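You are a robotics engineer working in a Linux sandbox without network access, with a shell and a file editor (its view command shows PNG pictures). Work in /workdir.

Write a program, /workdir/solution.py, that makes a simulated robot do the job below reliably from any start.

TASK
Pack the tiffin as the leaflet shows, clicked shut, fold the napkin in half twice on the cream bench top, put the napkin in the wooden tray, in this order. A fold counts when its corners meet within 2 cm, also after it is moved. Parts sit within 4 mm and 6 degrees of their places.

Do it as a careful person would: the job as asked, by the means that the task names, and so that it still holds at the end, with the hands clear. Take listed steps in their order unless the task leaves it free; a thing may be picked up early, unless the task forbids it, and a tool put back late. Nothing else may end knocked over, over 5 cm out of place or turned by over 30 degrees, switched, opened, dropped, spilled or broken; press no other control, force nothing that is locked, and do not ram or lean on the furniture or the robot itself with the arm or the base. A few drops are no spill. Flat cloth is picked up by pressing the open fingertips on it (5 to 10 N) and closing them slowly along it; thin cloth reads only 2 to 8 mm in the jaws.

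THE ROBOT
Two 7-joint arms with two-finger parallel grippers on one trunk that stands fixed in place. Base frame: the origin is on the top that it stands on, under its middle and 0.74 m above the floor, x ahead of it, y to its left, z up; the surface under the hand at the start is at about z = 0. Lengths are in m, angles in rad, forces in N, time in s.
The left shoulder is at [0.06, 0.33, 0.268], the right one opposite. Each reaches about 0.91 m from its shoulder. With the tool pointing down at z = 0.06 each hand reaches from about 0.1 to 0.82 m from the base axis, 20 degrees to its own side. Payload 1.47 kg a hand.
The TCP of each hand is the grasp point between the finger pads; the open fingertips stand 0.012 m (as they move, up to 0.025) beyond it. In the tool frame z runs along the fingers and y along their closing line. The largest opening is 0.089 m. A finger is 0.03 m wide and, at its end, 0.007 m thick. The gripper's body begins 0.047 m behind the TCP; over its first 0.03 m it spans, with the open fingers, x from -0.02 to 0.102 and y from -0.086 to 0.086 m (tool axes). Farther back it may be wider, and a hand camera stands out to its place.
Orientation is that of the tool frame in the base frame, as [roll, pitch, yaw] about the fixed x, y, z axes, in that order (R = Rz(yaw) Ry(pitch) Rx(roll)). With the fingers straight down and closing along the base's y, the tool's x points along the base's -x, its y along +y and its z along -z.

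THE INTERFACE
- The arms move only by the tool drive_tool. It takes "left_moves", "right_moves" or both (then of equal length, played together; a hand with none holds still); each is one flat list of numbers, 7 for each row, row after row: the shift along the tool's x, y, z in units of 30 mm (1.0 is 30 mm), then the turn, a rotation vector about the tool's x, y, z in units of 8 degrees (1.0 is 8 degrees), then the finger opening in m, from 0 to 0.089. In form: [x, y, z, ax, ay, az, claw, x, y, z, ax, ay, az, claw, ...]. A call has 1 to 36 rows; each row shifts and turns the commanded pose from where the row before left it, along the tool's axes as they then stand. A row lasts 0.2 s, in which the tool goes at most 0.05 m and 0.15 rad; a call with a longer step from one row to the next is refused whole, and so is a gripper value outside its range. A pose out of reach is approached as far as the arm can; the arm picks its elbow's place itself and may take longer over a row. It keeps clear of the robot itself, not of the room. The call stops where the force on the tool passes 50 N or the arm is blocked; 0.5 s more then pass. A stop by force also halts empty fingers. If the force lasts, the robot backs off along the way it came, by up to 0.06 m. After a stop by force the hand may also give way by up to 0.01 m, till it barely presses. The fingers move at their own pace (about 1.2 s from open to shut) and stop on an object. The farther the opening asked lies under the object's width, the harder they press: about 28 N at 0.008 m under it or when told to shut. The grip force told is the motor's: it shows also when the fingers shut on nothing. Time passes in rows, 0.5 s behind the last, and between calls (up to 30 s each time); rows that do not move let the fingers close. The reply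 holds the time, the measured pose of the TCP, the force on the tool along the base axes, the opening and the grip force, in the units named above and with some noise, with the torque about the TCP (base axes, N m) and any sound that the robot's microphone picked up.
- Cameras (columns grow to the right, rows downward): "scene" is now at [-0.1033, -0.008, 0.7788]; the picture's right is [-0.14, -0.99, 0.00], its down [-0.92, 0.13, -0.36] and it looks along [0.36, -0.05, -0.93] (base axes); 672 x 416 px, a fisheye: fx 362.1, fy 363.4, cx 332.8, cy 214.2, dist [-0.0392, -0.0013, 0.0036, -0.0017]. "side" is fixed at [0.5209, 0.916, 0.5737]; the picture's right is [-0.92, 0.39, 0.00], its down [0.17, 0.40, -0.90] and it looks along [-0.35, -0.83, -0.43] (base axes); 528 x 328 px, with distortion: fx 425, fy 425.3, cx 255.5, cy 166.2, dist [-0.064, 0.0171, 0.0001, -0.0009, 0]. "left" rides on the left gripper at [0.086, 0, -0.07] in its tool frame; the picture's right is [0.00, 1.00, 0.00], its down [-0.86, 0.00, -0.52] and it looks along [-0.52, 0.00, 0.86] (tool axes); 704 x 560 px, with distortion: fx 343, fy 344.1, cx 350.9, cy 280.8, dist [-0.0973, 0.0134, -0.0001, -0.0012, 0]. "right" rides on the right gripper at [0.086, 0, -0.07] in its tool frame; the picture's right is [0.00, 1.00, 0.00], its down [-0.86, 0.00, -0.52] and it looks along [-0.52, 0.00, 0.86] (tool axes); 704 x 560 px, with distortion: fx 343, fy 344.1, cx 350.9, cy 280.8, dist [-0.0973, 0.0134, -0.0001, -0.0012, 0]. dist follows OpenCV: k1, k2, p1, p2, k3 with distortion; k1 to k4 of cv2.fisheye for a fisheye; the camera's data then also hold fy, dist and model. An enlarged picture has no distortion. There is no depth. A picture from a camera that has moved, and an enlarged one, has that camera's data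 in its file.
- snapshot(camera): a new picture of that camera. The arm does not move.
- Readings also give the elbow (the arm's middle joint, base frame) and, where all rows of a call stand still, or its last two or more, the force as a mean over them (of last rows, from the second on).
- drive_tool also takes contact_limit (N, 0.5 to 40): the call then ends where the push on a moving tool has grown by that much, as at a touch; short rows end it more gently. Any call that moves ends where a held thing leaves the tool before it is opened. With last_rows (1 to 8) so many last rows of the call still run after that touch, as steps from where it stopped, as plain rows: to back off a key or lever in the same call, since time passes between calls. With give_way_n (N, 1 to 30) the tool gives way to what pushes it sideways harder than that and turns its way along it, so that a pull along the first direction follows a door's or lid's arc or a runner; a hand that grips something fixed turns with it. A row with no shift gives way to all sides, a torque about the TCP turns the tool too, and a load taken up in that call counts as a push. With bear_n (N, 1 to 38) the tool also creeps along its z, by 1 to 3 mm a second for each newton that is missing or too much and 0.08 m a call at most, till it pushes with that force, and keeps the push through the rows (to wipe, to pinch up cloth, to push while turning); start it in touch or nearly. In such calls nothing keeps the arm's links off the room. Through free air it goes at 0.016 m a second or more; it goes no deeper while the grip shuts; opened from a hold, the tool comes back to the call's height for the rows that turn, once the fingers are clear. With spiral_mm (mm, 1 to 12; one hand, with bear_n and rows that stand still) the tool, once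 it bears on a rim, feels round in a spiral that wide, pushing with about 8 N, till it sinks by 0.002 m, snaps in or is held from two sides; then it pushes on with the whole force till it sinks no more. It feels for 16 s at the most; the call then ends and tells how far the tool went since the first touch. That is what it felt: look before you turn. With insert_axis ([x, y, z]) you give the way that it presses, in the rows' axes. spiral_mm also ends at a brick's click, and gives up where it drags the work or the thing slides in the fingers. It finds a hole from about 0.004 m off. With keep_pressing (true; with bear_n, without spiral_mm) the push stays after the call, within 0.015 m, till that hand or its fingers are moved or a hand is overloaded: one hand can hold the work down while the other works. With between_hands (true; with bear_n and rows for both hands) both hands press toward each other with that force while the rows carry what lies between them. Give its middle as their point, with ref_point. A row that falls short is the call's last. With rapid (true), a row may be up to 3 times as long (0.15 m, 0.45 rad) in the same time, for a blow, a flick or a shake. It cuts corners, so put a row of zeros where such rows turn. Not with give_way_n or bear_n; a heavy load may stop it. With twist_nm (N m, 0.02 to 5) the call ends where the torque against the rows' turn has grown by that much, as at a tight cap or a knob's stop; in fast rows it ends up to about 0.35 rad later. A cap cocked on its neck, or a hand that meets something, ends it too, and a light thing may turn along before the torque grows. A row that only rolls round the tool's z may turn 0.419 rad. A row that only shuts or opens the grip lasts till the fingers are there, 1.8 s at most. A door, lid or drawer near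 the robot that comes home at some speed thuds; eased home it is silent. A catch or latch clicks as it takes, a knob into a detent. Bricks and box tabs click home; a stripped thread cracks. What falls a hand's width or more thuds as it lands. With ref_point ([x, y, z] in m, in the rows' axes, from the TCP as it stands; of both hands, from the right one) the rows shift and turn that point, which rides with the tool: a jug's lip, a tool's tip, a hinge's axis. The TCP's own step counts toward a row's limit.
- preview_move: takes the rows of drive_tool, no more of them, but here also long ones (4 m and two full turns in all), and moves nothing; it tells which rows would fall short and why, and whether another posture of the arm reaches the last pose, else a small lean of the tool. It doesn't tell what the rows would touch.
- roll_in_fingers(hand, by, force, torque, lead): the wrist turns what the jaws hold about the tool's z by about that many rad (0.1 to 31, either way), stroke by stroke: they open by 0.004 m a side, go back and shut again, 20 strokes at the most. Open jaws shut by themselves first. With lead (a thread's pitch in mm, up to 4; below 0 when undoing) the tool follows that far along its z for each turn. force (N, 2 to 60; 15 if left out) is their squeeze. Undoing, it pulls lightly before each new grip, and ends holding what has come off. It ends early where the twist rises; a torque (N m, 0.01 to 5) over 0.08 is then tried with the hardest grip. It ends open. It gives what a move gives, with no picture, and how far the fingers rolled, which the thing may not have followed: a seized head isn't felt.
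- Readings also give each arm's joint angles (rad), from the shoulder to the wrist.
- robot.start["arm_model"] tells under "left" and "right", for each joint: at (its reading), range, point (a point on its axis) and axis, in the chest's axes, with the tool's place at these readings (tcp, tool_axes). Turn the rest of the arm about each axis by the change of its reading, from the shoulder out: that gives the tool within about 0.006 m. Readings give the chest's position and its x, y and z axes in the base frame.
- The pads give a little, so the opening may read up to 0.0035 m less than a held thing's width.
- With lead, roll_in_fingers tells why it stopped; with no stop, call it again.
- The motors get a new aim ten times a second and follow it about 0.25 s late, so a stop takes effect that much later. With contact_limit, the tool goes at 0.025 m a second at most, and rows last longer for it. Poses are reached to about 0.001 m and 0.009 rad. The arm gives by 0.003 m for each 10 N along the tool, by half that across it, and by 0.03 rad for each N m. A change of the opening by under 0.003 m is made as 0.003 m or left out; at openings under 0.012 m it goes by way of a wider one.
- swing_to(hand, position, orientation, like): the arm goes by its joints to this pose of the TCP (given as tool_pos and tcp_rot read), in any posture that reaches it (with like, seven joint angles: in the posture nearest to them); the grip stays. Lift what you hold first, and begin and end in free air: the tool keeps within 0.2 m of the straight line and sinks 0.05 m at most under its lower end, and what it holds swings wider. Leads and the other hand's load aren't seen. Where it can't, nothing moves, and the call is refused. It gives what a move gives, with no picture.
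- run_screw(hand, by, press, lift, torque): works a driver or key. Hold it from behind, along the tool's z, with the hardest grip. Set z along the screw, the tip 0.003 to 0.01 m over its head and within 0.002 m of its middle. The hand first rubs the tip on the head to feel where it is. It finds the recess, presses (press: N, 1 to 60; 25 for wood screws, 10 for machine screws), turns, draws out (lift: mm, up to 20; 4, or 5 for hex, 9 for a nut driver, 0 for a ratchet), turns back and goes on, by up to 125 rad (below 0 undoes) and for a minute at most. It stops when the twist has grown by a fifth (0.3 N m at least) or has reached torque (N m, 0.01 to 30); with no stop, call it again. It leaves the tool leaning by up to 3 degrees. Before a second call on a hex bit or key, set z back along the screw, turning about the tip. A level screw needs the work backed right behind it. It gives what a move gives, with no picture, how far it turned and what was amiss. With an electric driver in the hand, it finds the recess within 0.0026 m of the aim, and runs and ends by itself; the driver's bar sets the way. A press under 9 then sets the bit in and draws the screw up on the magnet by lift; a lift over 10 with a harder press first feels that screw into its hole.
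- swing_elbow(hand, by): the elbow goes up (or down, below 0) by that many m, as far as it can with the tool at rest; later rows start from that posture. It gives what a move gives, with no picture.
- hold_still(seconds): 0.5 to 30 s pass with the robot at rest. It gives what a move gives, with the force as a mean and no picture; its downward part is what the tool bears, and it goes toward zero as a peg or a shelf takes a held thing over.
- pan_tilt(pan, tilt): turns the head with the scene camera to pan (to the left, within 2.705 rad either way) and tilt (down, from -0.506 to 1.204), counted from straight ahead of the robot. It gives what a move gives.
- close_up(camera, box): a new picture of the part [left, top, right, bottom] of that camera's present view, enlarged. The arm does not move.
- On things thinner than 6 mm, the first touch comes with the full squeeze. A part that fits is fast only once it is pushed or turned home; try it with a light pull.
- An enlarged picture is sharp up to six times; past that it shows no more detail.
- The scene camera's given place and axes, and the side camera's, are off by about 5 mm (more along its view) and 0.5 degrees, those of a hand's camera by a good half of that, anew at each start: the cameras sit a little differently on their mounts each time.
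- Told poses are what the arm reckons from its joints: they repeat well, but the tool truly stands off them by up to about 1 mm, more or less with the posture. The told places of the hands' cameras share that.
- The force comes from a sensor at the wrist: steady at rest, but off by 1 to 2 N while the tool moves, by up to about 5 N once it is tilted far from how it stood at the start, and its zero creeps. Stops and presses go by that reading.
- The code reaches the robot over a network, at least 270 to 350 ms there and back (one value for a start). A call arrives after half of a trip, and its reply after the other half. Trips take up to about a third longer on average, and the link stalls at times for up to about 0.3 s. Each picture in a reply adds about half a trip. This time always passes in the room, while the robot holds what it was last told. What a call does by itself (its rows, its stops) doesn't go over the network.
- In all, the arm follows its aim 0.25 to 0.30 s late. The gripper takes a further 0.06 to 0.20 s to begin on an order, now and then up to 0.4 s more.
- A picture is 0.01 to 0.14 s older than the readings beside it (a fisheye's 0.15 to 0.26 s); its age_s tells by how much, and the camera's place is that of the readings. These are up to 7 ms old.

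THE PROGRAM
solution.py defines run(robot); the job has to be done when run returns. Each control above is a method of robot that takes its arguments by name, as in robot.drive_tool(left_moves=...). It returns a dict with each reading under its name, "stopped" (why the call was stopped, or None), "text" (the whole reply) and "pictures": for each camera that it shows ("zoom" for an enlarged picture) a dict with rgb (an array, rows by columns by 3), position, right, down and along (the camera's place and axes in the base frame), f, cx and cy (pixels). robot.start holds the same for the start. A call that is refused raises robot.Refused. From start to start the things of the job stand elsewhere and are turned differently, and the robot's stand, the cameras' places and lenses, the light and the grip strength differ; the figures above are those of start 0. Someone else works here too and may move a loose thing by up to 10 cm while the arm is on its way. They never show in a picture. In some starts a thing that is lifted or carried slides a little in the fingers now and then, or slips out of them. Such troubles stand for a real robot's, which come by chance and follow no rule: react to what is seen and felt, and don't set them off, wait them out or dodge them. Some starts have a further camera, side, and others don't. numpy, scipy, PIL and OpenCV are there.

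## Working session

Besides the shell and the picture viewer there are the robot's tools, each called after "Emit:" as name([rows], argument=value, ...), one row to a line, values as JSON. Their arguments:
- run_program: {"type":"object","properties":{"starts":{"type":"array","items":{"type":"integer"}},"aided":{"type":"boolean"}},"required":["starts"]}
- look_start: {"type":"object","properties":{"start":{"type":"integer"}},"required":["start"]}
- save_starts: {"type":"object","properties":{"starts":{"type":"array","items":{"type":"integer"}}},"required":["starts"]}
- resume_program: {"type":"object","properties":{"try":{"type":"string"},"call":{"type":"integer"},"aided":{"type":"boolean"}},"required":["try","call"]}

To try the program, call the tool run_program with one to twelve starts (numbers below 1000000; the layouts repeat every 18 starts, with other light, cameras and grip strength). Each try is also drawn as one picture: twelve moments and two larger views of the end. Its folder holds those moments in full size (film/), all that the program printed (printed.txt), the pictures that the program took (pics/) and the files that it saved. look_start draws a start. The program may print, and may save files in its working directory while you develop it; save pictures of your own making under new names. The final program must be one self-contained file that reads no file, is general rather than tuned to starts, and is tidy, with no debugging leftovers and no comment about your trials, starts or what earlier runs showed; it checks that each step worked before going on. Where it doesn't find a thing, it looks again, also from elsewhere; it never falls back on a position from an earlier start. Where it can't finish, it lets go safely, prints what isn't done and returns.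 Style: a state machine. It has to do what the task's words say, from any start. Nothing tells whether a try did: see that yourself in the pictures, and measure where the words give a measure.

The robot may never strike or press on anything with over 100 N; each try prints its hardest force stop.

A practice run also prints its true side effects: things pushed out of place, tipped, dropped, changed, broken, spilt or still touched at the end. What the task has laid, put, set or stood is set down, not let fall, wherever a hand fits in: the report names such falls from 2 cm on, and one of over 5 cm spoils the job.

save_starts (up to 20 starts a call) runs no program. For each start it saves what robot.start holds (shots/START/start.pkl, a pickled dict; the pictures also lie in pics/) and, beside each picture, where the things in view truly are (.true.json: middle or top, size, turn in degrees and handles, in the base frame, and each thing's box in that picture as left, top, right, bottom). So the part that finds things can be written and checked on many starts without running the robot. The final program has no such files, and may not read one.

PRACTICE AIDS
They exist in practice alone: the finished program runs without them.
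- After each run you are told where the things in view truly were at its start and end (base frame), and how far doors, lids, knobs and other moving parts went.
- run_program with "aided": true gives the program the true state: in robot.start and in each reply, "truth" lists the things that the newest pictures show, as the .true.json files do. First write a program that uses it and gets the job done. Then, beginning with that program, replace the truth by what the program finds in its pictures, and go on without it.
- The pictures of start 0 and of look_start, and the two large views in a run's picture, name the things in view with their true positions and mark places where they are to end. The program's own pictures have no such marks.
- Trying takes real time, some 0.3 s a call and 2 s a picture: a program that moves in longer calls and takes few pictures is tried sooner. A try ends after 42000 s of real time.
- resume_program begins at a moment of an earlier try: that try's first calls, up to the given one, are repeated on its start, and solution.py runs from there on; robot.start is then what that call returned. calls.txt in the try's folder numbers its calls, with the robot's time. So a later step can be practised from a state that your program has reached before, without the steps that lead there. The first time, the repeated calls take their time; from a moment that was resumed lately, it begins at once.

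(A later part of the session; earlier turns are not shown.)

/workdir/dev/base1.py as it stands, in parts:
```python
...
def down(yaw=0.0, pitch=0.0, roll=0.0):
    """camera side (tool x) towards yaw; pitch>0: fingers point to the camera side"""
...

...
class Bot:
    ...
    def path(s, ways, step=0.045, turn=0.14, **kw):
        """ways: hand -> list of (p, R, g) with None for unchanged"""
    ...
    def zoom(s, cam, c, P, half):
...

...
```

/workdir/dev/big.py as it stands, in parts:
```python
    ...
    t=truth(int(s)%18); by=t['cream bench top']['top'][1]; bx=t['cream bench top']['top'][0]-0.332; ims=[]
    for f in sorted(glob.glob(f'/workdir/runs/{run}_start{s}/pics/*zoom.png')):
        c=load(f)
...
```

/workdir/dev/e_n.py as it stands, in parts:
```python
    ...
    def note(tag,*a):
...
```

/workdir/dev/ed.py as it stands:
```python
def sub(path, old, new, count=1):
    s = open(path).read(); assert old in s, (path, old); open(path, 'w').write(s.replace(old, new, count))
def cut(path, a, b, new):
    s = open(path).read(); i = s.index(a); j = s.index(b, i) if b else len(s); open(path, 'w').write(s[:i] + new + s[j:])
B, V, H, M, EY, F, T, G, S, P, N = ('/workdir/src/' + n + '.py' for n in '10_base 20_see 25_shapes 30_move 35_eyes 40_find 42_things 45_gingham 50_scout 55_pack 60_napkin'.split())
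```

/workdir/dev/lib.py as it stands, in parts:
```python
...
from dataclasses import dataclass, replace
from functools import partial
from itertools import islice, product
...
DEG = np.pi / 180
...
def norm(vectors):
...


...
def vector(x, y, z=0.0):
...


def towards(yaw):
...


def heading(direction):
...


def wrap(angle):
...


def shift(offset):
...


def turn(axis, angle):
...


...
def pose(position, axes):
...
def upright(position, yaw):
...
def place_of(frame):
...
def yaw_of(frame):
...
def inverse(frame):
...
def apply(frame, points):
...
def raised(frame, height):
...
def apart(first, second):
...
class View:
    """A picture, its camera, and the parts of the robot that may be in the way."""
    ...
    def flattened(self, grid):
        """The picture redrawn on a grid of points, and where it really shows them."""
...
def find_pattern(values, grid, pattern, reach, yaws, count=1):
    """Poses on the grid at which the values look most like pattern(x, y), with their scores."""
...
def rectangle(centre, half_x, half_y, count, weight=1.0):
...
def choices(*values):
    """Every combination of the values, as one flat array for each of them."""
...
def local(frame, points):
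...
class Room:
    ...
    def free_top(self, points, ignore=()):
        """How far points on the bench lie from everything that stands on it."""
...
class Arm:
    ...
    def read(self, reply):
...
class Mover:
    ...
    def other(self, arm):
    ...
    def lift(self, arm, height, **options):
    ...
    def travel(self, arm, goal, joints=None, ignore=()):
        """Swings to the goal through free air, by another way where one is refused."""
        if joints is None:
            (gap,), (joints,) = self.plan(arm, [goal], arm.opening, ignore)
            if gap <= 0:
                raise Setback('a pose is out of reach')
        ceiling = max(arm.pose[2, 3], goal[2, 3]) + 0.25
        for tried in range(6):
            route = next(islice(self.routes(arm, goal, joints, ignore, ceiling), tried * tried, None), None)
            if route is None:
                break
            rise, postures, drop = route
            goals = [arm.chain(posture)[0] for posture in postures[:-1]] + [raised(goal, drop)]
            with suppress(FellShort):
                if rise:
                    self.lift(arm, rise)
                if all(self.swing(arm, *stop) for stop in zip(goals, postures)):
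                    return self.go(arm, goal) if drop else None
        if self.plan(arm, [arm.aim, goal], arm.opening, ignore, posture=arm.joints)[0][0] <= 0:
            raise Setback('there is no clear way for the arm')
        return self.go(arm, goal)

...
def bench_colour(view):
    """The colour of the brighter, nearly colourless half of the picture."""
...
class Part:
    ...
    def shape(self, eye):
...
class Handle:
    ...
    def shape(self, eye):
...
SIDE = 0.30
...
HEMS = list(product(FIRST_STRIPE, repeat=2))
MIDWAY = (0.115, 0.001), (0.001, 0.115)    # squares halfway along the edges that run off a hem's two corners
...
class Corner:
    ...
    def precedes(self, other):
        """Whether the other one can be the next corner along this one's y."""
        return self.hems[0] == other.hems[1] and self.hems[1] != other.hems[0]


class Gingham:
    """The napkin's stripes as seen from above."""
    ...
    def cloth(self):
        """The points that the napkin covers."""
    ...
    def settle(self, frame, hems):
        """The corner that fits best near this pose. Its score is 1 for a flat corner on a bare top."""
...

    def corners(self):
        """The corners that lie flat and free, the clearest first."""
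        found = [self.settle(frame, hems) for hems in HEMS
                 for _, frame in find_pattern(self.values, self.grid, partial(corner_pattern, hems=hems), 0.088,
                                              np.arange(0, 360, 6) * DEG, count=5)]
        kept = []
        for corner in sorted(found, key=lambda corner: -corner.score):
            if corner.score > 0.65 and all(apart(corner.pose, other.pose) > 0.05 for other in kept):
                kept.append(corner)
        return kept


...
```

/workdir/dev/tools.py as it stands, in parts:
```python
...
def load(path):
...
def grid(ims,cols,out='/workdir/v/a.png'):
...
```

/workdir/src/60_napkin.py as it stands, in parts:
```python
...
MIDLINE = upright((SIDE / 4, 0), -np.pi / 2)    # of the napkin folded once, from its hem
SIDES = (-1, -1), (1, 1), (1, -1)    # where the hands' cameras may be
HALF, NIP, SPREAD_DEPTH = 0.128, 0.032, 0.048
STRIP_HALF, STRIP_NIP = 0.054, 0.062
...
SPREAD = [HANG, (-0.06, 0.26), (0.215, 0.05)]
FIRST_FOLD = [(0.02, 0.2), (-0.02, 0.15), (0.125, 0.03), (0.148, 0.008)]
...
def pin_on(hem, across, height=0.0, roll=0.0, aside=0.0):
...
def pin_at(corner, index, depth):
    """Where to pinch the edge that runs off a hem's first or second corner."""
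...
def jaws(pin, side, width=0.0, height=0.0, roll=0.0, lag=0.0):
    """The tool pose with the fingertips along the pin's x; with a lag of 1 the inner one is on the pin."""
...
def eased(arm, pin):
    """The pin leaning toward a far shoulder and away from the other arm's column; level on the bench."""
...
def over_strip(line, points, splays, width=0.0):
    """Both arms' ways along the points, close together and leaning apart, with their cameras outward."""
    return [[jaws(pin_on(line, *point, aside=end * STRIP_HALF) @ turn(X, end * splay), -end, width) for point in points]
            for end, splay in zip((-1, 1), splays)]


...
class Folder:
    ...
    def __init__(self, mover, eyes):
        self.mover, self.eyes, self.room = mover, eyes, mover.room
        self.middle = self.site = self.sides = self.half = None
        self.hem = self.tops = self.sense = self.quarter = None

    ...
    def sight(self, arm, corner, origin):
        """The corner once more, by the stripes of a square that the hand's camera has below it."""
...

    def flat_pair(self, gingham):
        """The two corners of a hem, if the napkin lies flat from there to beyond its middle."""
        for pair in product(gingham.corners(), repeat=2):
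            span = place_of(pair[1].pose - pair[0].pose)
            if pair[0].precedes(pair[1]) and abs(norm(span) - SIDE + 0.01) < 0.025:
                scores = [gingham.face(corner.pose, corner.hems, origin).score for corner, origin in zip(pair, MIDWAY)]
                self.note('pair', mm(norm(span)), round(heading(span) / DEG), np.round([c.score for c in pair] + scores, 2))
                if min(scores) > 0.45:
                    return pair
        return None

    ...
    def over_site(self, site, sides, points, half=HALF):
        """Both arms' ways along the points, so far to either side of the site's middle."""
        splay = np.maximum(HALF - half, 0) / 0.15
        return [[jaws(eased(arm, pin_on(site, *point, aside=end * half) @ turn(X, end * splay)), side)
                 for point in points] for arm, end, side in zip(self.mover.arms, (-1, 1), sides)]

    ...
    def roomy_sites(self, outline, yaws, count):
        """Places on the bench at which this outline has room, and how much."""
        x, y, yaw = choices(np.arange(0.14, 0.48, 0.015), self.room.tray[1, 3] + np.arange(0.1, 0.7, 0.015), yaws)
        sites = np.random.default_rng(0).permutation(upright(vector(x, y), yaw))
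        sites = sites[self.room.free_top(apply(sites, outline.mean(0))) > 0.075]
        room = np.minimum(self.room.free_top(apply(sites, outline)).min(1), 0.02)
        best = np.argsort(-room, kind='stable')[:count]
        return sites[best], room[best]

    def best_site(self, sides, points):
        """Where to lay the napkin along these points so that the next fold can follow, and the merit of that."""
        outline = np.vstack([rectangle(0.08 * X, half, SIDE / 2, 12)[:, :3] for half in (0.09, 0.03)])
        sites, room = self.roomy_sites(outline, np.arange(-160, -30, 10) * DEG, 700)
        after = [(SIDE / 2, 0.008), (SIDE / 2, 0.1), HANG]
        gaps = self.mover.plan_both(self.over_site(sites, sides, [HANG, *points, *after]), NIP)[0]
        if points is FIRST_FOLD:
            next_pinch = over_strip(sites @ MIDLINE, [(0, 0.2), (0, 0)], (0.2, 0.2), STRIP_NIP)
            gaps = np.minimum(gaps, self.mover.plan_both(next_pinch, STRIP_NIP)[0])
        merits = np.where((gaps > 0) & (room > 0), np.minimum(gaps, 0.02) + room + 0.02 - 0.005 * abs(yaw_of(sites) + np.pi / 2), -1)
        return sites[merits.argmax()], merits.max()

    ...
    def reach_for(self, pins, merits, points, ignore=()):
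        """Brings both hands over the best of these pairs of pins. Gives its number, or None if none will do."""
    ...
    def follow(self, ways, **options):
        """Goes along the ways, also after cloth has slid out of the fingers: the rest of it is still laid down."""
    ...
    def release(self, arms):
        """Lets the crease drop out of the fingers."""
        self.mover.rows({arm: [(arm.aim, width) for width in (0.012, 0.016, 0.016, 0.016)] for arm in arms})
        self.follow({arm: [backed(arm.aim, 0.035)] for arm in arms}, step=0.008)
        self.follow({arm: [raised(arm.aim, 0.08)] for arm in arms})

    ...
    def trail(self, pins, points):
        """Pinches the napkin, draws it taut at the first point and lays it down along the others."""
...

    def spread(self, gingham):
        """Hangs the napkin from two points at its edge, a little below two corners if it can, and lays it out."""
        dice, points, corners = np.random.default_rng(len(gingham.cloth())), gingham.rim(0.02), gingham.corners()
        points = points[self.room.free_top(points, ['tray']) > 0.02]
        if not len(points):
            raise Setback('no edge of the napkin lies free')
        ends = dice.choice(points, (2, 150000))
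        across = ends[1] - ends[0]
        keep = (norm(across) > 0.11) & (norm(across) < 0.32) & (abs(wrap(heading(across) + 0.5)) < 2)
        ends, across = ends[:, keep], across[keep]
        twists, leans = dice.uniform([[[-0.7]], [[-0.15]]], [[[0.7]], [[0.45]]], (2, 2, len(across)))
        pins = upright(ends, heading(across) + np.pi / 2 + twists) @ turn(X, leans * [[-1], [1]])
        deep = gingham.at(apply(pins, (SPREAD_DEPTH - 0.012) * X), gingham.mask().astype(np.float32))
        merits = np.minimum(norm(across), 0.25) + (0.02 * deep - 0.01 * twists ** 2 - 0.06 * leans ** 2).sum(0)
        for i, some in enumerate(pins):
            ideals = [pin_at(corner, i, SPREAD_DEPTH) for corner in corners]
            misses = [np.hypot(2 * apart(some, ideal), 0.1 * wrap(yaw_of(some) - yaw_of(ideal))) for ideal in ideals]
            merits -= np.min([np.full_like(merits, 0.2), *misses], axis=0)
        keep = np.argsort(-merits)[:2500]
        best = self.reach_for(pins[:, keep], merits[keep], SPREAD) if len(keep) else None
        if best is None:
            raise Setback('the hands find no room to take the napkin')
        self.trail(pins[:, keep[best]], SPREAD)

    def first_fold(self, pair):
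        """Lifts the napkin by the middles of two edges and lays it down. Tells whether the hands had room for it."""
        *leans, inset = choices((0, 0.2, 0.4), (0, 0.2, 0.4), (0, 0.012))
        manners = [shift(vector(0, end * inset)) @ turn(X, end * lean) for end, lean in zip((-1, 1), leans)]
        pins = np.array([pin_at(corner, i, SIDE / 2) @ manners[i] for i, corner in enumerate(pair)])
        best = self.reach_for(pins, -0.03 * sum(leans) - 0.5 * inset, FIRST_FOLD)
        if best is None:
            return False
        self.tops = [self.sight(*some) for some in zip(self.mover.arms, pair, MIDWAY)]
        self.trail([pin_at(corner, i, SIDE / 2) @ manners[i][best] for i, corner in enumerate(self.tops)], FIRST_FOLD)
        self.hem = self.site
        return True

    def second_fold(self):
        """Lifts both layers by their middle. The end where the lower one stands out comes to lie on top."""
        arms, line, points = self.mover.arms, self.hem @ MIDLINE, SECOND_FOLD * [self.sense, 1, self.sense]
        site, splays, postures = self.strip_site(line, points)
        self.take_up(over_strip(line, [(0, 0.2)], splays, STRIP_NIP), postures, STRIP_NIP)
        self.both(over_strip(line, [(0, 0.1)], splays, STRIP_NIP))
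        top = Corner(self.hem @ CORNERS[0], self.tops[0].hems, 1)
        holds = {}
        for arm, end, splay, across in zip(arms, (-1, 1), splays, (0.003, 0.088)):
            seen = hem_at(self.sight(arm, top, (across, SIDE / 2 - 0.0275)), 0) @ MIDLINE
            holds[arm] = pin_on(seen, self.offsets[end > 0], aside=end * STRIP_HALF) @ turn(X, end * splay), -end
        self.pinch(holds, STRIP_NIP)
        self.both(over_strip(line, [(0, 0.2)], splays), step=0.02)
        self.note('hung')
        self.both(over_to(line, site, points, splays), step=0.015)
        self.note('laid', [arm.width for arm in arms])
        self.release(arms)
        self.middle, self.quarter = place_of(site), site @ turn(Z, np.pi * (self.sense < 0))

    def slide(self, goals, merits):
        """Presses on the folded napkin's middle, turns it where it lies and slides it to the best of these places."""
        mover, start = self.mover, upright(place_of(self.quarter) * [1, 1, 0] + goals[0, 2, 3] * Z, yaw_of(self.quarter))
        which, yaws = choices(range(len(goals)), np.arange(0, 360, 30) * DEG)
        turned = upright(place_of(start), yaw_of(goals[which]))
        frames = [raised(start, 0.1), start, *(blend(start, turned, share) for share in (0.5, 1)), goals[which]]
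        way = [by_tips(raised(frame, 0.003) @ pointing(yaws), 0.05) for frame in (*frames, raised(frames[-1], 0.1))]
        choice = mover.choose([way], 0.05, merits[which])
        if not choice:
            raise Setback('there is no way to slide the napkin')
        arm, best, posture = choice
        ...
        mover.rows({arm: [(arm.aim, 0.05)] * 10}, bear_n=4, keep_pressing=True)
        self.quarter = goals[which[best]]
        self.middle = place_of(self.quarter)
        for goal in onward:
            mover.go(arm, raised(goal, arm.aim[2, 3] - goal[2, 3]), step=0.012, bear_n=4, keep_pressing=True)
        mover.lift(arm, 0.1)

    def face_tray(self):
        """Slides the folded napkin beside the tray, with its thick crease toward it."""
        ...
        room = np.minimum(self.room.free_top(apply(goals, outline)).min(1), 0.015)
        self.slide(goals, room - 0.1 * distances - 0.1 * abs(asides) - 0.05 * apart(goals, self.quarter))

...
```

```bash
cd /workdir && cat > dev/off.py <<'E'
import sys; sys.path.insert(0,'dev')
from lib import *
from tools import load
import glob, json
np.set_printoptions(precision=3,suppress=True,linewidth=200)
mm=lambda x:np.round(np.array(x)*1000).astype(int).tolist()
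own=pose([0.086,0,-0.07],np.array([[0,1,0],[-0.857,0,-0.515],[-0.515,0,0.857]]).T)
def view(path):
    c=load(path); cam=pose(c['position'],np.array([c[k] for k in ('right','down','along')]).T); tool=cam@inverse(own)
    v=View(c,tool,np.zeros(6),np.zeros((0,4)),np.zeros((0,4))); v.white=bench_colour(v); return v
def zooms(run): return sorted(glob.glob(f'runs/{run}/pics/*zoom.png'))
def heap(run):
    z=zooms(run); n=[int(p[-12:-9]) for p in z]
    return z[[i for i in range(8,len(n)) if n[i]-n[i-1]>=12][0]]
def aim_point(v):
    d=v.camera[:3,2]; c=v.picture; r=v.camera[:3,:3]@np.array([(v.rgb.shape[1]/2-c['cx'])/c['f'],(v.rgb.shape[0]/2-c['cy'])/c['f'],1]); return v.eye-r*v.eye[2]/r[2]
def top(v,g):
    return v.flattened(g.grid)[0].astype(np.uint8).copy()
def px(g,p): return tuple(int(x) for x in (np.array(p)[:2]-g.grid[0,0,:2])/0.0015)
E
cat > dev/t60.py <<'E'
from off import *
tiles=[]
for s in (1,2,3,4,5,6,7,8,10,11,15,17):
    v=view(heap(f'103_start{s}')); g=Gingham(v,aim_point(v),0.27); m=g.cloth().mean(0); g=Gingham(v,m,0.19); im=top(v,g)
    found=[g.settle(frame,hems) for hems in HEMS for _,frame in find_pattern(g.values,g.grid,partial(corner_pattern,hems=hems),0.088,np.arange(0,360,6)*DEG,count=5)]
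    found.sort(key=lambda c:-c.score); out=[]
    im=cv2.resize(im,None,fx=1.6,fy=1.6)
    P=lambda p:tuple(int(1.6*x) for x in px(g,p))
    for i,c in enumerate(found[:4]):
        col=[(0,255,0),(0,0,255),(255,255,0),(0,255,255)][i]
        cv2.line(im,P(place_of(c.pose)),P(apply(c.pose,0.06*X)),col,2); cv2.line(im,P(place_of(c.pose)),P(apply(c.pose,0.06*Y)),col,1)
        out.append(f'{c.score:.2f}{c.hems[0][0]}{c.hems[1][0]}')
    cv2.putText(im,str(s),(5,20),0,0.7,(0,0,0),2); print(s,*out); tiles.append(cv2.resize(im,(400,400)))
cv2.imwrite('v/a.png',np.vstack([np.hstack(tiles[i:i+4]) for i in (0,4,8)])[...,::-1])
E
PYTHONPATH=dev python3 dev/t60.py
```

```text
Traceback (most recent call last):
  File "/workdir/dev/t60.py", line 1, in <module>
    from off import *
  File "/workdir/dev/off.py", line 2, in <module>
    from lib import *
  File "/workdir/dev/lib.py", line 13, in <module>
    import cv2
ModuleNotFoundError: No module named 'cv2'
```

View /workdir/v/a.png

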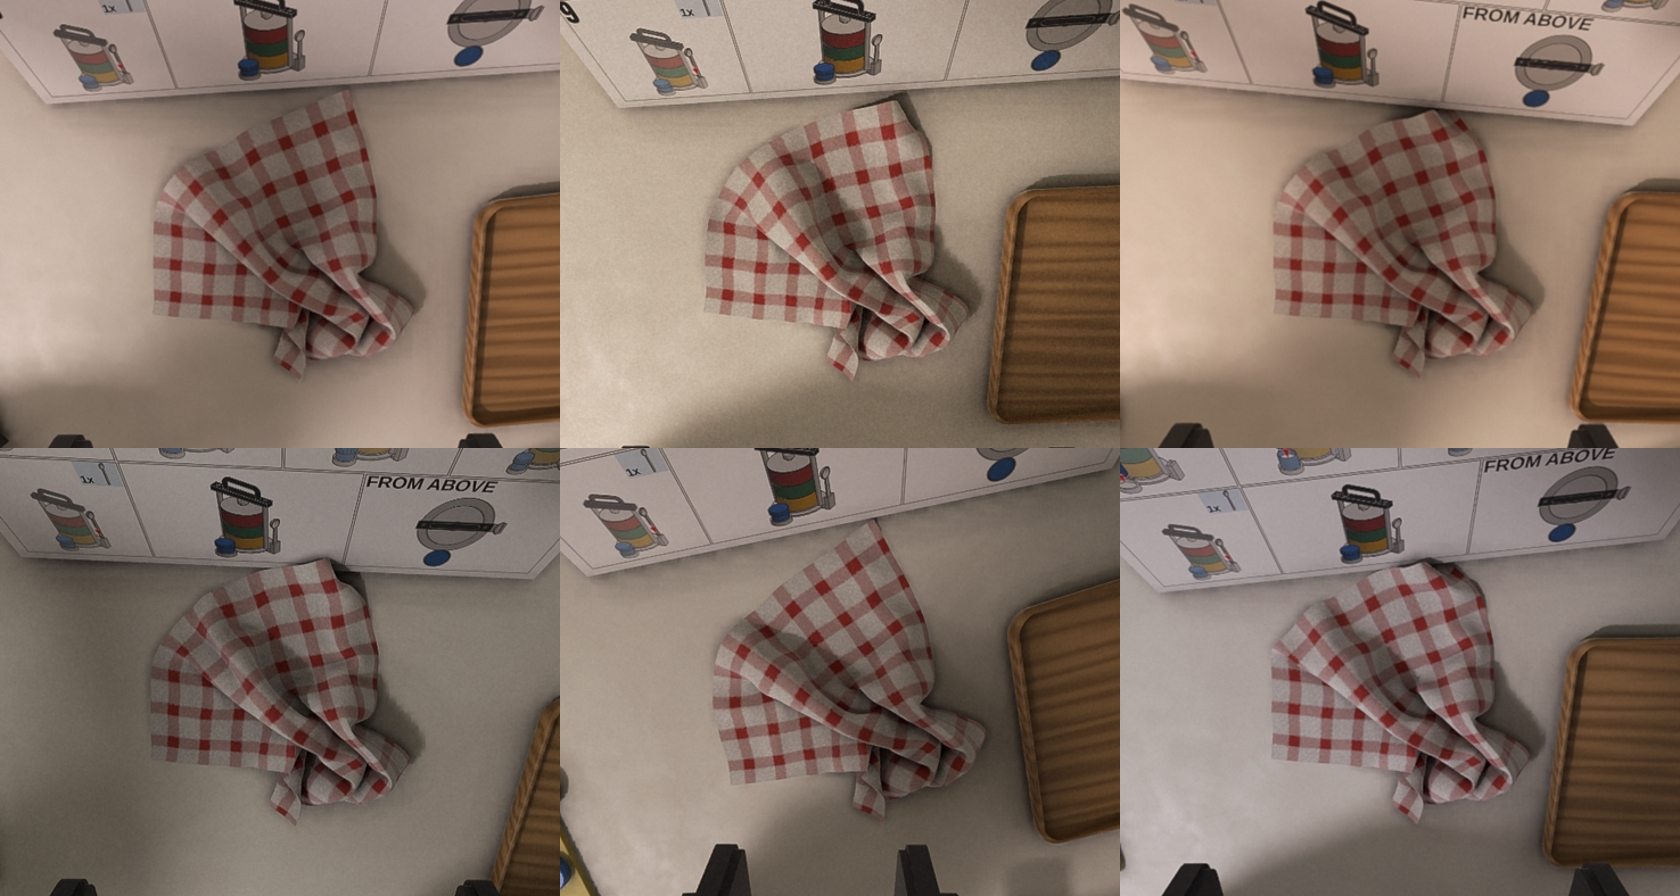

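```bash
cd /workdir && echo $PYTHONPATH; python3 dev/t60.py
```

```text
1 0.87ww 0.81rw 0.72wr 0.68rw
2 0.87ww 0.76ww 0.75rw 0.70wr
3 0.84ww 0.70wr 0.69rw 0.68rw
4 0.85ww 0.72wr 0.69rw 0.68rw
5 0.88ww 0.80rw 0.72wr 0.72rw
6 0.87ww 0.72wr 0.70rw 0.70rw
7 0.86ww 0.72wr 0.70rw 0.60rr
8 0.87ww 0.71rw 0.70wr 0.70rw
10 0.85ww 0.80rw 0.71wr 0.69rw
11 0.86ww 0.83rw 0.73wr 0.70rw
15 0.88ww 0.72wr 0.70rw 0.67ww
17 0.86ww 0.84rw 0.72wr 0.71rw
```

View /workdir/v/a.png

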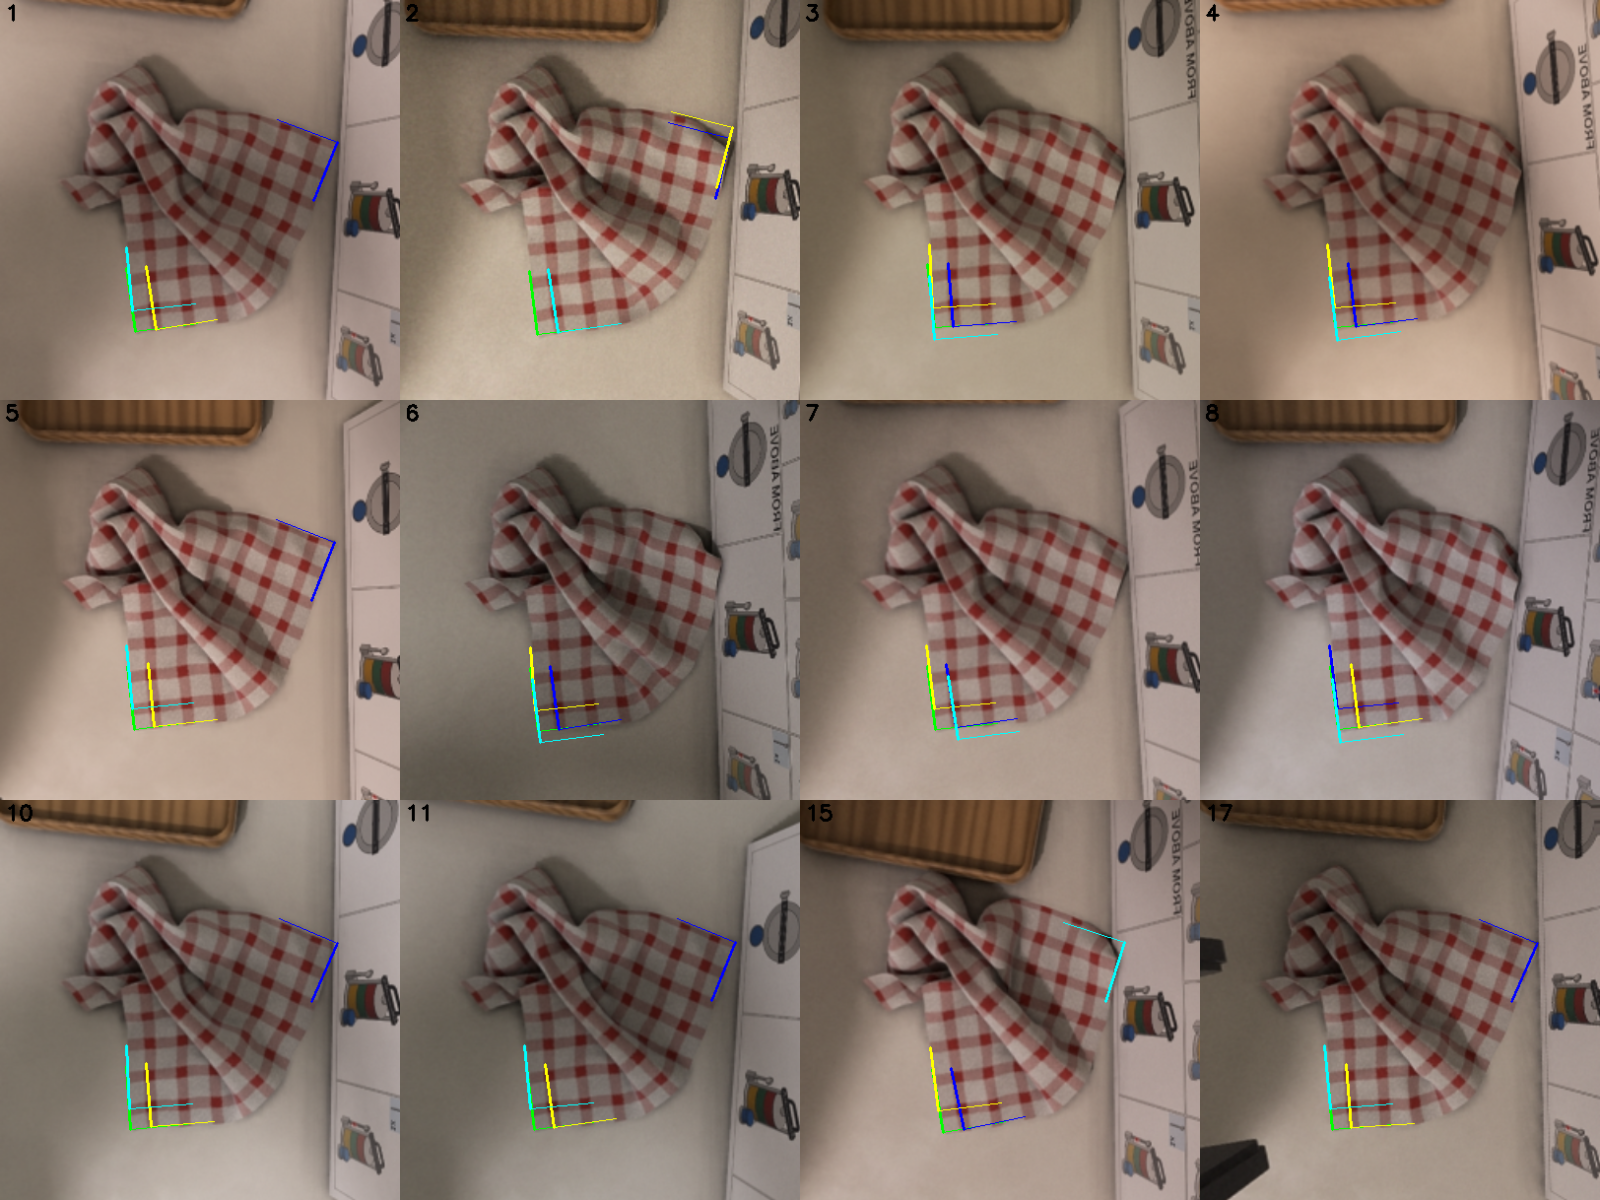

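```bash
cd /workdir && cat > dev/t61.py <<'E'
from off import *
run=sys.argv[1]; starts=[int(s) for s in sys.argv[2].split(',')]; skips=[int(s) for s in sys.argv[3].split(',')]; tiles=[]; size=int(sys.argv[4]) if sys.argv[4:] else 300
for s in starts:
    z=zooms(f'{run}_start{s}'); i=z.index(heap(f'{run}_start{s}')); row=[]
    for k in skips:
        try:
            v=view(z[i+k]); g=Gingham(v,aim_point(v),0.27); m=g.cloth().mean(0); g=Gingham(v,m,0.2); im=cv2.resize(top(v,g),(size,size),interpolation=cv2.INTER_CUBIC)
        except Exception: im=np.zeros((size,size,3),np.uint8)
        cv2.putText(im,f'{s}+{k}',(5,20),0,0.6,(0,0,0),2); tiles.append(im)
cols=1800//size//len(skips)*len(skips); tiles+=[0*tiles[0]]*(-len(tiles)%cols)
cv2.imwrite('v/a.png',np.vstack([np.hstack(tiles[i:i+cols]) for i in range(0,len(tiles),cols)])[...,::-1])
E
python3 dev/t61.py 103 1,2,3,4,5,6,7,8,10,11,15,17 1,4; for s in 1 2 3 4 5 6 10 15 17; do echo $s $(grep -o "S short.*" runs/103_start$s/printed.txt | cut -c1-210); done
```

```text
1 S short[6,6] along[-8,-3] z3 | sense -1 w [32, 37] hung x[16,10,5] y[13,13,7] | quarter x[14,4,-6] y[11,13,2] =22 | quarter x[14,4,-6] y[12,14,3] =22 | w [37] mid x[14,7,-4] y[11,14,3] =19 | quarter x[11,8,2] y
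2 S short[5,14] along[-7,-16] z10 | sense -1 w [95, 36] hung x[41,23,9] y[57,66,14] | quarter x[36,32,1] y[51,59,11] =68 | [check_quarter: the corners of the second fold do not meet] quarter x[36,33,2] y[51,60,11
3 S short[9,36] along[0,-36] z2 | [check_strip: the corners of the first fold do not meet] sense None w [27, 35] hung x[12,-10,-2] y[20,27,-2] | quarter x[11,-32,-17] y[17,9,-6] =44 | quarter x[10,-31,-17] y[15,9
4 S short[7,17] along[4,-17] z3 | sense -1 w [44, 92] hung x[3,-12,2] y[7,28,13] | quarter x[-3,-22,-15] y[3,28,12] =36 | quarter x[-2,-21,-14] y[3,29,12] =36 | w [28] mid x[0,-11,-5] y[4,31,14] =33 | quarter x[-
5 S short[5,2] along[-9,-5] z2 | sense -1 w [35, 35] hung x[17,4,-1] y[14,5,0] | quarter x[15,-5,-12] y[11,6,1] =29 | quarter x[15,-5,-12] y[12,6,0] =30 | w [20] mid x[16,-3,-10] y[13,5,-1] =30 | e(stopped, misse
6 S short[15,19] along[-10,-11] z12 | sense -1 w [31, 31] hung x[13,2,3] y[19,11,-9] | quarter x[12,-6,-10] y[18,11,-4] =32 | quarter x[12,-5,-10] y[18,12,-4] =32 | w [19] mid x[14,-3,-8] y[18,12,-4] =31 | quarte
10 S short[8,5] along[-8,-6] z3 | sense -1 w [113, 35] hung x[17,6,0] y[17,8,-3] | quarter x[13,-3,-12] y[10,8,-3] =28 | quarter x[13,-3,-12] y[11,8,-2] =28 | w [20] mid x[14,-1,-10] y[11,8,-3] =28 | quarter x[20,
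15 S short[11,15] along[-10,-20] z4 | sense -1 w [32, 36] hung x[14,-9,1] y[16,19,0] | quarter x[14,-18,-10] y[12,17,-1] =32 | quarter x[14,-17,-10] y[13,16,-2] =31 | w [16] mid x[14,-17,-9] y[14,17,-1] =31 | quar
17 S short[23,7] along[-17,-10] z4 | sense -1 w [27, 27] hung x[17,-8,1] y[23,-4,-8] | quarter x[18,-10,-11] y[21,5,-4] =38 | quarter x[18,-11,-11] y[22,5,-3] =38 | w [20] mid x[19,-9,-9] y[24,5,-3] =39 | quarter
```

View /workdir/v/a.png

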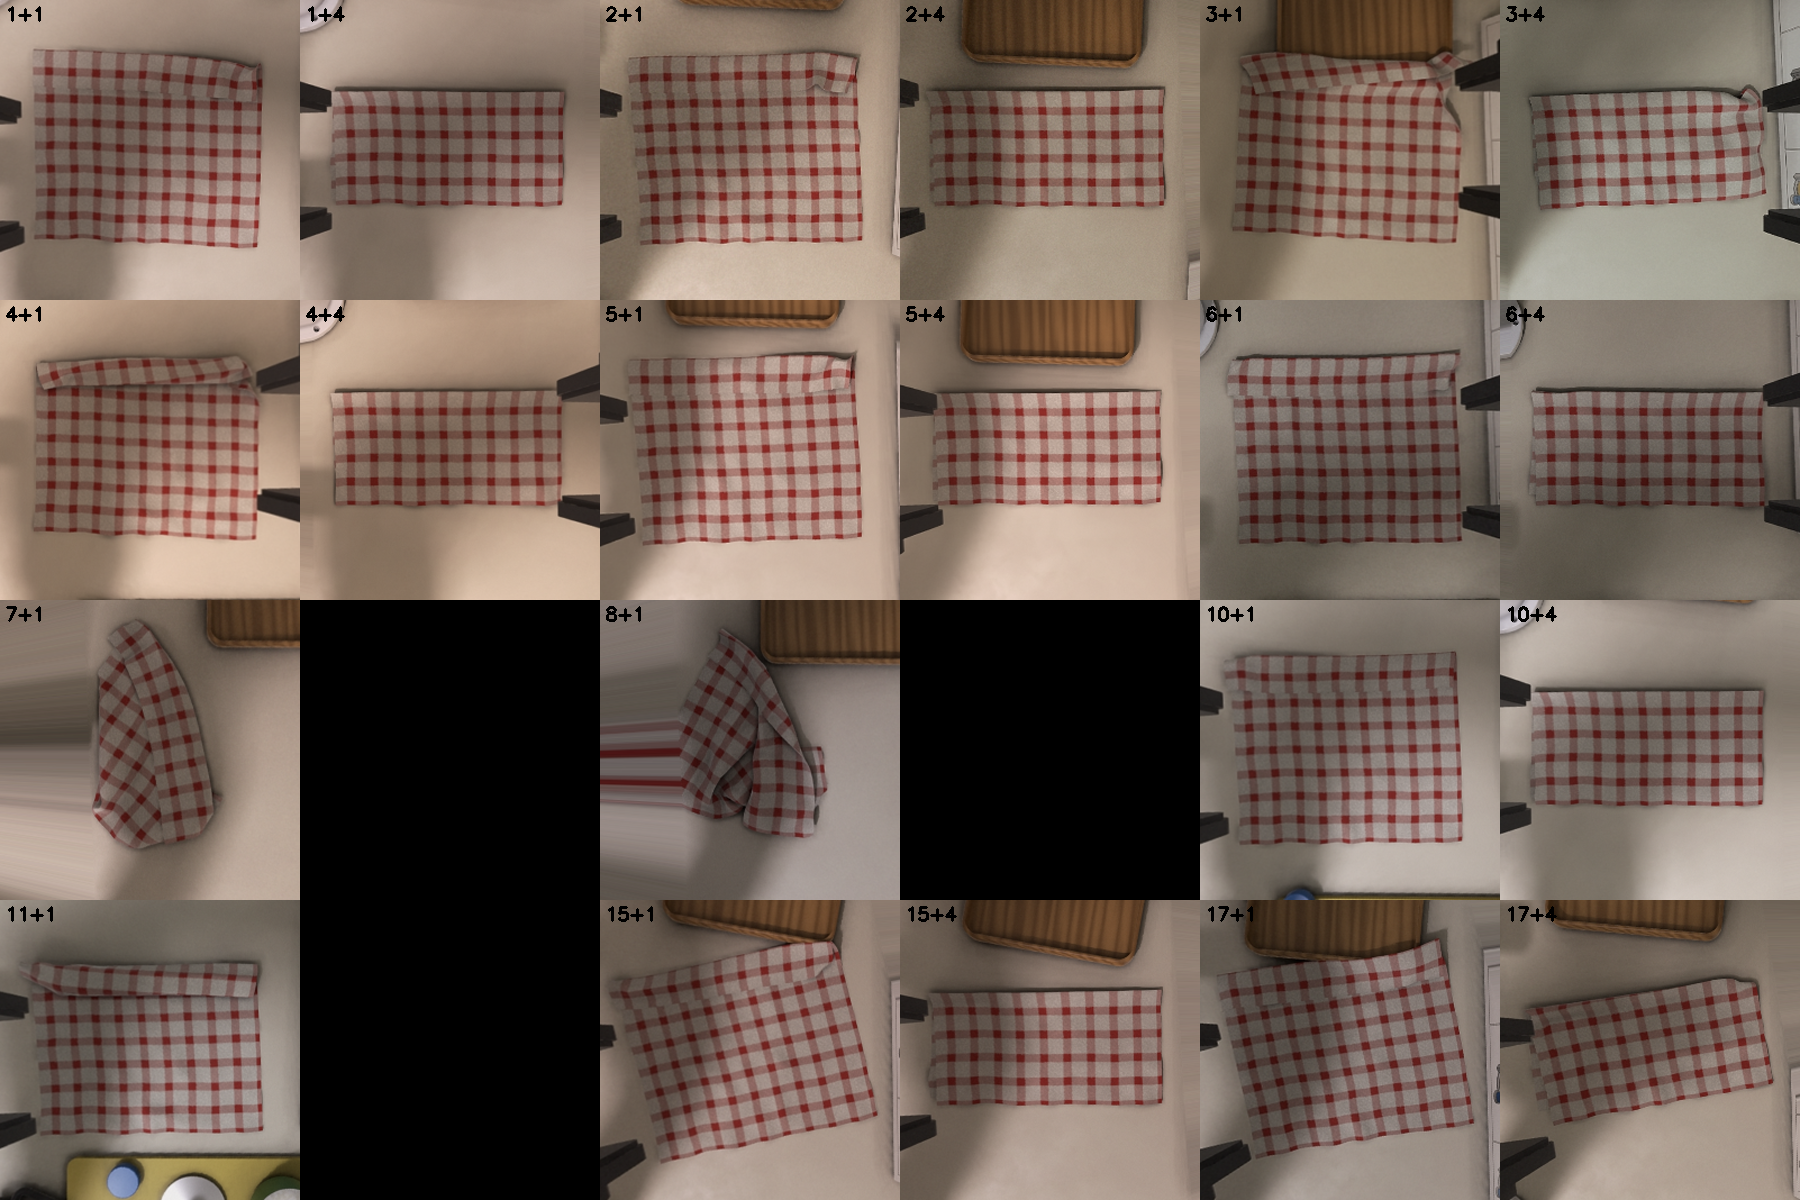

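```bash
cd /workdir
cp src/60_napkin.py dev/60_napkin_v103.py
cat > /tmp/e.py <<'E'
from ed import *
sub(N, "HALF, NIP, SPREAD_DEPTH = 0.128, 0.032, 0.048", "HALF, NIP, SPREAD_DEPTH, FOLD_DEPTH = 0.128, 0.032, 0.048, 0.15\nFLAP_UNDER = CREASED_TOP = False\nORDER = [1]")
sub(N, """            for end, splay in zip((-1, 1), splays)]
""", """            for end, splay in zip((-1, 1), splays)][::ORDER[0]]
""")
sub(N, "self.middle = self.site = self.sides = self.half = None", "self.middle = self.site = self.sides = self.half = self.lay = None")
sub(N, """[[jaws(eased(arm, pin_on(site, *point, aside=end * half) @ turn(X, end * splay)), side)
                 for point in points]""", """[[jaws(eased(arm, pin_on(site, *point, aside=self.lay * end * half) @ turn(Z, np.pi * (self.lay < 0)) @ turn(X, end * splay)), side)
                 for point in points]""")
sub(N, """        outline = np.vstack([rectangle(0.08 * X, half, SIDE / 2, 12)[:, :3] for half in (0.09, 0.03)])
        sites, room = self.roomy_sites(outline, np.arange(-160, -30, 10) * DEG, 700)
""", """        length = SIDE / 2 if points is FIRST_FOLD else SIDE - SPREAD_DEPTH
        outline = np.vstack([rectangle(length / 2 * X, half, SIDE / 2, 12)[:, :3] for half in (length / 2 + 0.012, 0.03)])
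        sites, room = self.roomy_sites(outline, self.lay * np.arange(-160, -30, 10) * DEG, 700)
        ORDER[0] = self.lay
""")
sub(N, "0.005 * abs(yaw_of(sites) + np.pi / 2)", "0.005 * abs(yaw_of(sites) + self.lay * np.pi / 2)")
sub(N, "self.room.tray[1, 3] + np.arange(0.1, 0.7, 0.015), yaws)", "self.room.tray[1, 3] + np.arange(0.1, 0.7, 0.015), yaws)")
sub(N, """    def flat_pair(self, gingham):
        \"\"\"The two corners of a hem, if the napkin lies flat from there to beyond its middle.\"\"\"
        for pair in product(gingham.corners(), repeat=2):
            span = place_of(pair[1].pose - pair[0].pose)
            if pair[0].precedes(pair[1]) and abs(norm(span) - SIDE + 0.01) < 0.025:
""", """    def flat_pair(self, gingham):
        \"\"\"The two corners of a hem, if the napkin lies flat from there to beyond its middle.\"\"\"
        for pair in gingham.pairs():
            span = place_of(pair[1].pose - pair[0].pose)
            if abs(norm(span) - SIDE + 0.01) < 0.025:
""")
cut(N, "    def spread(self, gingham):", "        dice, points, corners", '''    def draw_clear(self, gingham):
        """Slides the crumpled napkin off whatever it touches. Tells whether there was need to."""
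        rim, corners, middle = gingham.rim(0.002), gingham.corners(), gingham.cloth().mean(0) * [1, 1, 0]
        yaws, distances = choices(np.arange(0, 360, 20) * DEG, (0, 0.025, 0.04, 0.055))
        steps = shift(towards(yaws) * distances[:, None])
        room = self.room.free_top(apply(steps, rim)).min(1)
        self.note('room', mm(room[0]), mm(room.max()), len(gingham.pairs()))
        if room[0] > 0.012 or gingham.pairs():
            return False
        start = upright(middle, heading(place_of(corners[0].pose) - middle) if corners else 0) @ shift(0.022 * X)
        self.slide(start, steps @ start, np.minimum(room, 0.035) - 0.1 * distances, 0.085, np.array([90, -90, 70, -70, 110, -110]) * DEG)
        return True

    def by_edges(self, pair, depth, points, origins, over):
        """Lifts the napkin so far behind two corners and lays it down. Tells whether the hands had room for it."""
        span = place_of(pair[1].pose - pair[0].pose)
        order = 1 if abs(wrap(heading(span) + 0.3)) < np.pi / 2 else -1
        self.lay = order * over
        *leans, inset = choices((0, 0.2, 0.4), (0, 0.2, 0.4), (0, 0.012))
        manners = [shift(vector(0, end * inset)) @ turn(X, end * lean) @ turn(Z, np.pi * (order < 0)) for end, lean in zip((-1, 1), leans)]
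        pins = np.array([pin_at(corner, i, depth) @ manners[i] for i, corner in enumerate(pair)])[::order]
        best = self.reach_for(pins, -0.03 * sum(leans) - 0.5 * inset, points)
        if best is None:
            return False
        self.note('lean', leans[0][best], leans[1][best], inset[best])
        self.tops = [self.sight(*some) for some in zip(self.mover.arms[::order], pair, origins)]
        self.trail([pin_at(corner, i, depth) @ manners[i][best] for i, corner in enumerate(self.tops)][::order], points)
        return True

    def spread(self, gingham):
        """Hangs the napkin from two points at its edge, a little below two corners if it can, and lays it out."""
        for pair in gingham.pairs():
            if self.by_edges(pair, SPREAD_DEPTH, SPREAD, [(0.001, 0.001)] * 2, -1 if FLAP_UNDER else 1):
                return
        self.lay = -1 if FLAP_UNDER else 1
        self.note('rough')
''')
cut(N, "    def first_fold(self, pair):", "    def second_fold(self):", '''    def first_fold(self, pair):
        """Lifts the napkin by the middles of two edges and lays it down. Tells whether the hands had room for it."""
        if not self.by_edges(pair, FOLD_DEPTH, FIRST_FOLD, MIDWAY, -1 if CREASED_TOP else 1):
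            return False
        self.hem = self.site
        if CREASED_TOP:
            self.tops = [replace(top, hems=tuple('red' if hem == 'white' else 'white' for hem in top.hems)) for top in self.tops]
        return True

''')
sub(N, "        arms, line, points = self.mover.arms, self.hem @ MIDLINE,", "        ORDER[0] = self.lay\n        arms, line, points = self.mover.arms[::self.lay], self.hem @ MIDLINE,")
cut(N, "    def slide(self, goals, merits):", "        turned = upright", '''    def slide(self, start, goals, merits, width, yaws):
        """Presses on the napkin, turns it where it lies and slides it to the best of these places. Gives that."""
        mover = self.mover
        which, yaws = choices(range(len(goals)), yaws)
''')
s = open(N).read()
a, b = s.index("    def slide("), s.index("    def face_tray")
body = s[a:b].replace("0.05)", "width)").replace("[way], 0.05,", "[way], width,").replace("""        self.quarter = goals[which[best]]
        self.middle = place_of(self.quarter)
""", """        self.middle = place_of(goals[which[best]])
""").replace("        mover.lift(arm, 0.1)\n", "        mover.lift(arm, 0.1)\n        return goals[which[best]]\n")
open(N, 'w').write(s[:a] + body + s[b:])
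sub(N, "        self.slide(goals, room - 0.1 * distances - 0.1 * abs(asides) - 0.05 * apart(goals, self.quarter))", """        start = raised(self.quarter, -self.quarter[2, 3])
        merits = room - 0.1 * distances - 0.1 * abs(asides) - 0.05 * apart(goals, start)
        self.quarter = self.slide(start, goals, merits, 0.05, np.arange(0, 360, 30) * DEG)""")
sub(N, "        self.follow({arm: [raised(arm.aim, 0.08)] for arm in arms})", "        with suppress(FellShort):\n            self.follow({arm: [raised(arm.aim, 0.08)] for arm in arms})")
sub(G, "    def corners(self):\n", "    def pairs(self):\n        \"\"\"The corners that can be the two ends of a hem.\"\"\"\n        return [(first, second) for first, second in product(self.corners, repeat=2) if first.precedes(second)]\n\n    @cached_property\n    def corners(self):\n")
sub(G, """        return self.hems[0] == other.hems[1] and self.hems[1] != other.hems[0]
""", """        x, y, _ = local(self.pose, place_of(other.pose))
        askew = wrap(yaw_of(other.pose) - yaw_of(self.pose) + np.pi / 2)
        return (self.hems[0] == other.hems[1] and self.hems[1] != other.hems[0]
                and y > 0.1 and np.hypot(x, y) < SIDE + 0.015 and abs(askew) < 1.6)
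""")
sub(B, "from functools import partial", "from functools import cached_property, partial")
s = open(N).read().replace("gingham.corners()", "gingham.corners"); open(N, 'w').write(s)
E
PYTHONPATH=dev python3 /tmp/e.py; grep -n "corners()" src/*.py; sed -n '/def slide(self, start/,/def stow/p' src/60_napkin.py; cat dev/fake.py | head -60
```

```text
    def slide(self, start, goals, merits, width, yaws):
        """Presses on the napkin, turns it where it lies and slides it to the best of these places. Gives that."""
        mover = self.mover
        which, yaws = choices(range(len(goals)), yaws)
        turned = upright(place_of(start), yaw_of(goals[which]))
        frames = [raised(start, 0.1), start, *(blend(start, turned, share) for share in (0.5, 1)), goals[which]]
        way = [by_tips(raised(frame, 0.003) @ pointing(yaws), width) for frame in (*frames, raised(frames[-1], 0.1))]
        choice = mover.choose([way], width, merits[which])
        if not choice:
            raise Setback('there is no way to slide the napkin')
        arm, best, posture = choice
        above, down, *onward, _ = (frames[best] for frames in way)
        self.note('slide', arm.name, mm(place_of(goals[which[best]] - start)), round(wrap(yaw_of(goals[which[best]]) - yaw_of(start)) / DEG))
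        mover.rest(mover.other(arm))
        mover.grip(arm, width)
        mover.travel(arm, above, posture)
        mover.go(arm, raised(down, 0.03), raised(down, 0.008), step=0.018)
        mover.rows({arm: [(arm.aim, width)] * 10}, bear_n=4, keep_pressing=True)
        self.middle = place_of(goals[which[best]])
        for goal in onward:
            mover.go(arm, raised(goal, arm.aim[2, 3] - goal[2, 3]), step=0.012, bear_n=4, keep_pressing=True)
        mover.lift(arm, 0.1)
        return goals[which[best]]

    def face_tray(self):
        """Slides the folded napkin beside the tray, with its thick crease toward it."""
        yaws, distances, asides = choices(np.arange(4) * np.pi / 2, (0.235, 0.25, 0.27), (0, 0.01, -0.01, 0.025, -0.025))
        goals = self.room.tray @ turn(Z, yaws) @ shift(vector(-distances, asides))
        outline = rectangle(0 * Z, SIDE / 4, SIDE / 4, 12)[:, :3]
        room = np.minimum(self.room.free_top(apply(goals, outline)).min(1), 0.015)
        start = raised(self.quarter, -self.quarter[2, 3])
        merits = room - 0.1 * distances - 0.1 * abs(asides) - 0.05 * apart(goals, start)
        self.quarter = self.slide(start, goals, merits, 0.05, np.arange(0, 360, 30) * DEG)

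    def stow(self, depth):
# kinematic stand-in for the robot: python3 fake.py START [RUN] runs ../solution.py's run() without physics
import sys, pickle, glob, json, os, time, numpy as np
from scipy.spatial.transform import Rotation
S = int(sys.argv[1]); os.makedirs(f'/tmp/fk/{int(sys.argv[2]) if len(sys.argv) > 2 else 0:03d}_start{S}', exist_ok=True)
os.chdir(f'/tmp/fk/{int(sys.argv[2]) if len(sys.argv) > 2 else 0:03d}_start{S}')
G = {}; exec(compile(open('/workdir/solution.py').read(), 'solution.py', 'exec'), G)
class Fake:
    class Refused(Exception): pass
    def __init__(self, edits={}):
        self.start = pickle.load(open(f'/workdir/shots/{S % 18}/start.pkl', 'rb')); self.pics = self.start['pictures']; t = {}
        for f in glob.glob(f'/workdir/shots/{S % 18}/pics/*.true.json'):
            for k in json.load(open(f))['things']: t[k['name']] = k
        for n, d in edits.items(): t[n].update(d)
        self.start['truth'] = self.truth = list(t.values()); self.arms = {n: G['Arm'](n, self.start) for n in ('left', 'right')}; self.t = 0; self.n = 0
    def reply(self, stopped=None, pics={}):
        r = dict(stopped=stopped, text='', pictures=pics, time_s=self.t, truth=self.truth); self.n += 1
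        for n, a in self.arms.items():
            r.update({n + '_tool_pos': a.aim[:3, 3].tolist(), n + '_tcp_rot': Rotation.from_matrix(a.aim[:3, :3]).as_euler('xyz').tolist(), n + '_joint angles': a.joints.tolist(), n + '_force': [0, 0, 0], n + '_torque': [0, 0, 0], n + '_grip_width': max(a.opening, 0.002)})
        return r
    def drive_tool(self, **k):
        for n, a in self.arms.items():
            for row in np.reshape(k.get(n + '_moves', []), (-1, 7)):
                if np.linalg.norm(row[:3]) * 0.03 > 0.05 or np.linalg.norm(row[3:6]) * 8 * np.pi / 180 > 0.15 or not 0 <= row[6] <= 0.089: raise self.Refused(f'row {row}')
                a.aim = a.aim @ G['shift'](row[:3] * 0.03) @ G['spin'](row[3:6] * 8 * np.pi / 180); a.opening = row[6]
                j, ok = a.solve(a.aim[None], a.joints[None]); a.joints = j[0]; self.t += 0.2
                if not ok[0]: print('[fake: IK miss]', n, end=' ')
        return self.reply('force on the tool changed' if 'contact_limit' in k else None)
    def swing_to(self, hand, position, orientation, like):
        a = self.arms[hand]; a.aim = G['pose'](position, Rotation.from_euler('xyz', orientation).as_matrix()); a.joints = np.array(like); self.t += 3
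        return self.reply()
    def snapshot(self, camera): return self.reply(pics={camera: self.pics[camera]})
    def close_up(self, camera, box): return self.reply(pics={'zoom': self.pics[camera]})
    def __getattr__(self, name): return lambda **k: self.reply()
rb = Fake(eval(sys.argv[3]) if len(sys.argv) > 3 else {}); t0 = time.time(); G['run'](rb); print(f'\n[fake: {rb.n} calls, {rb.t:.0f} s robot, {time.time() - t0:.0f} s cpu]')
```

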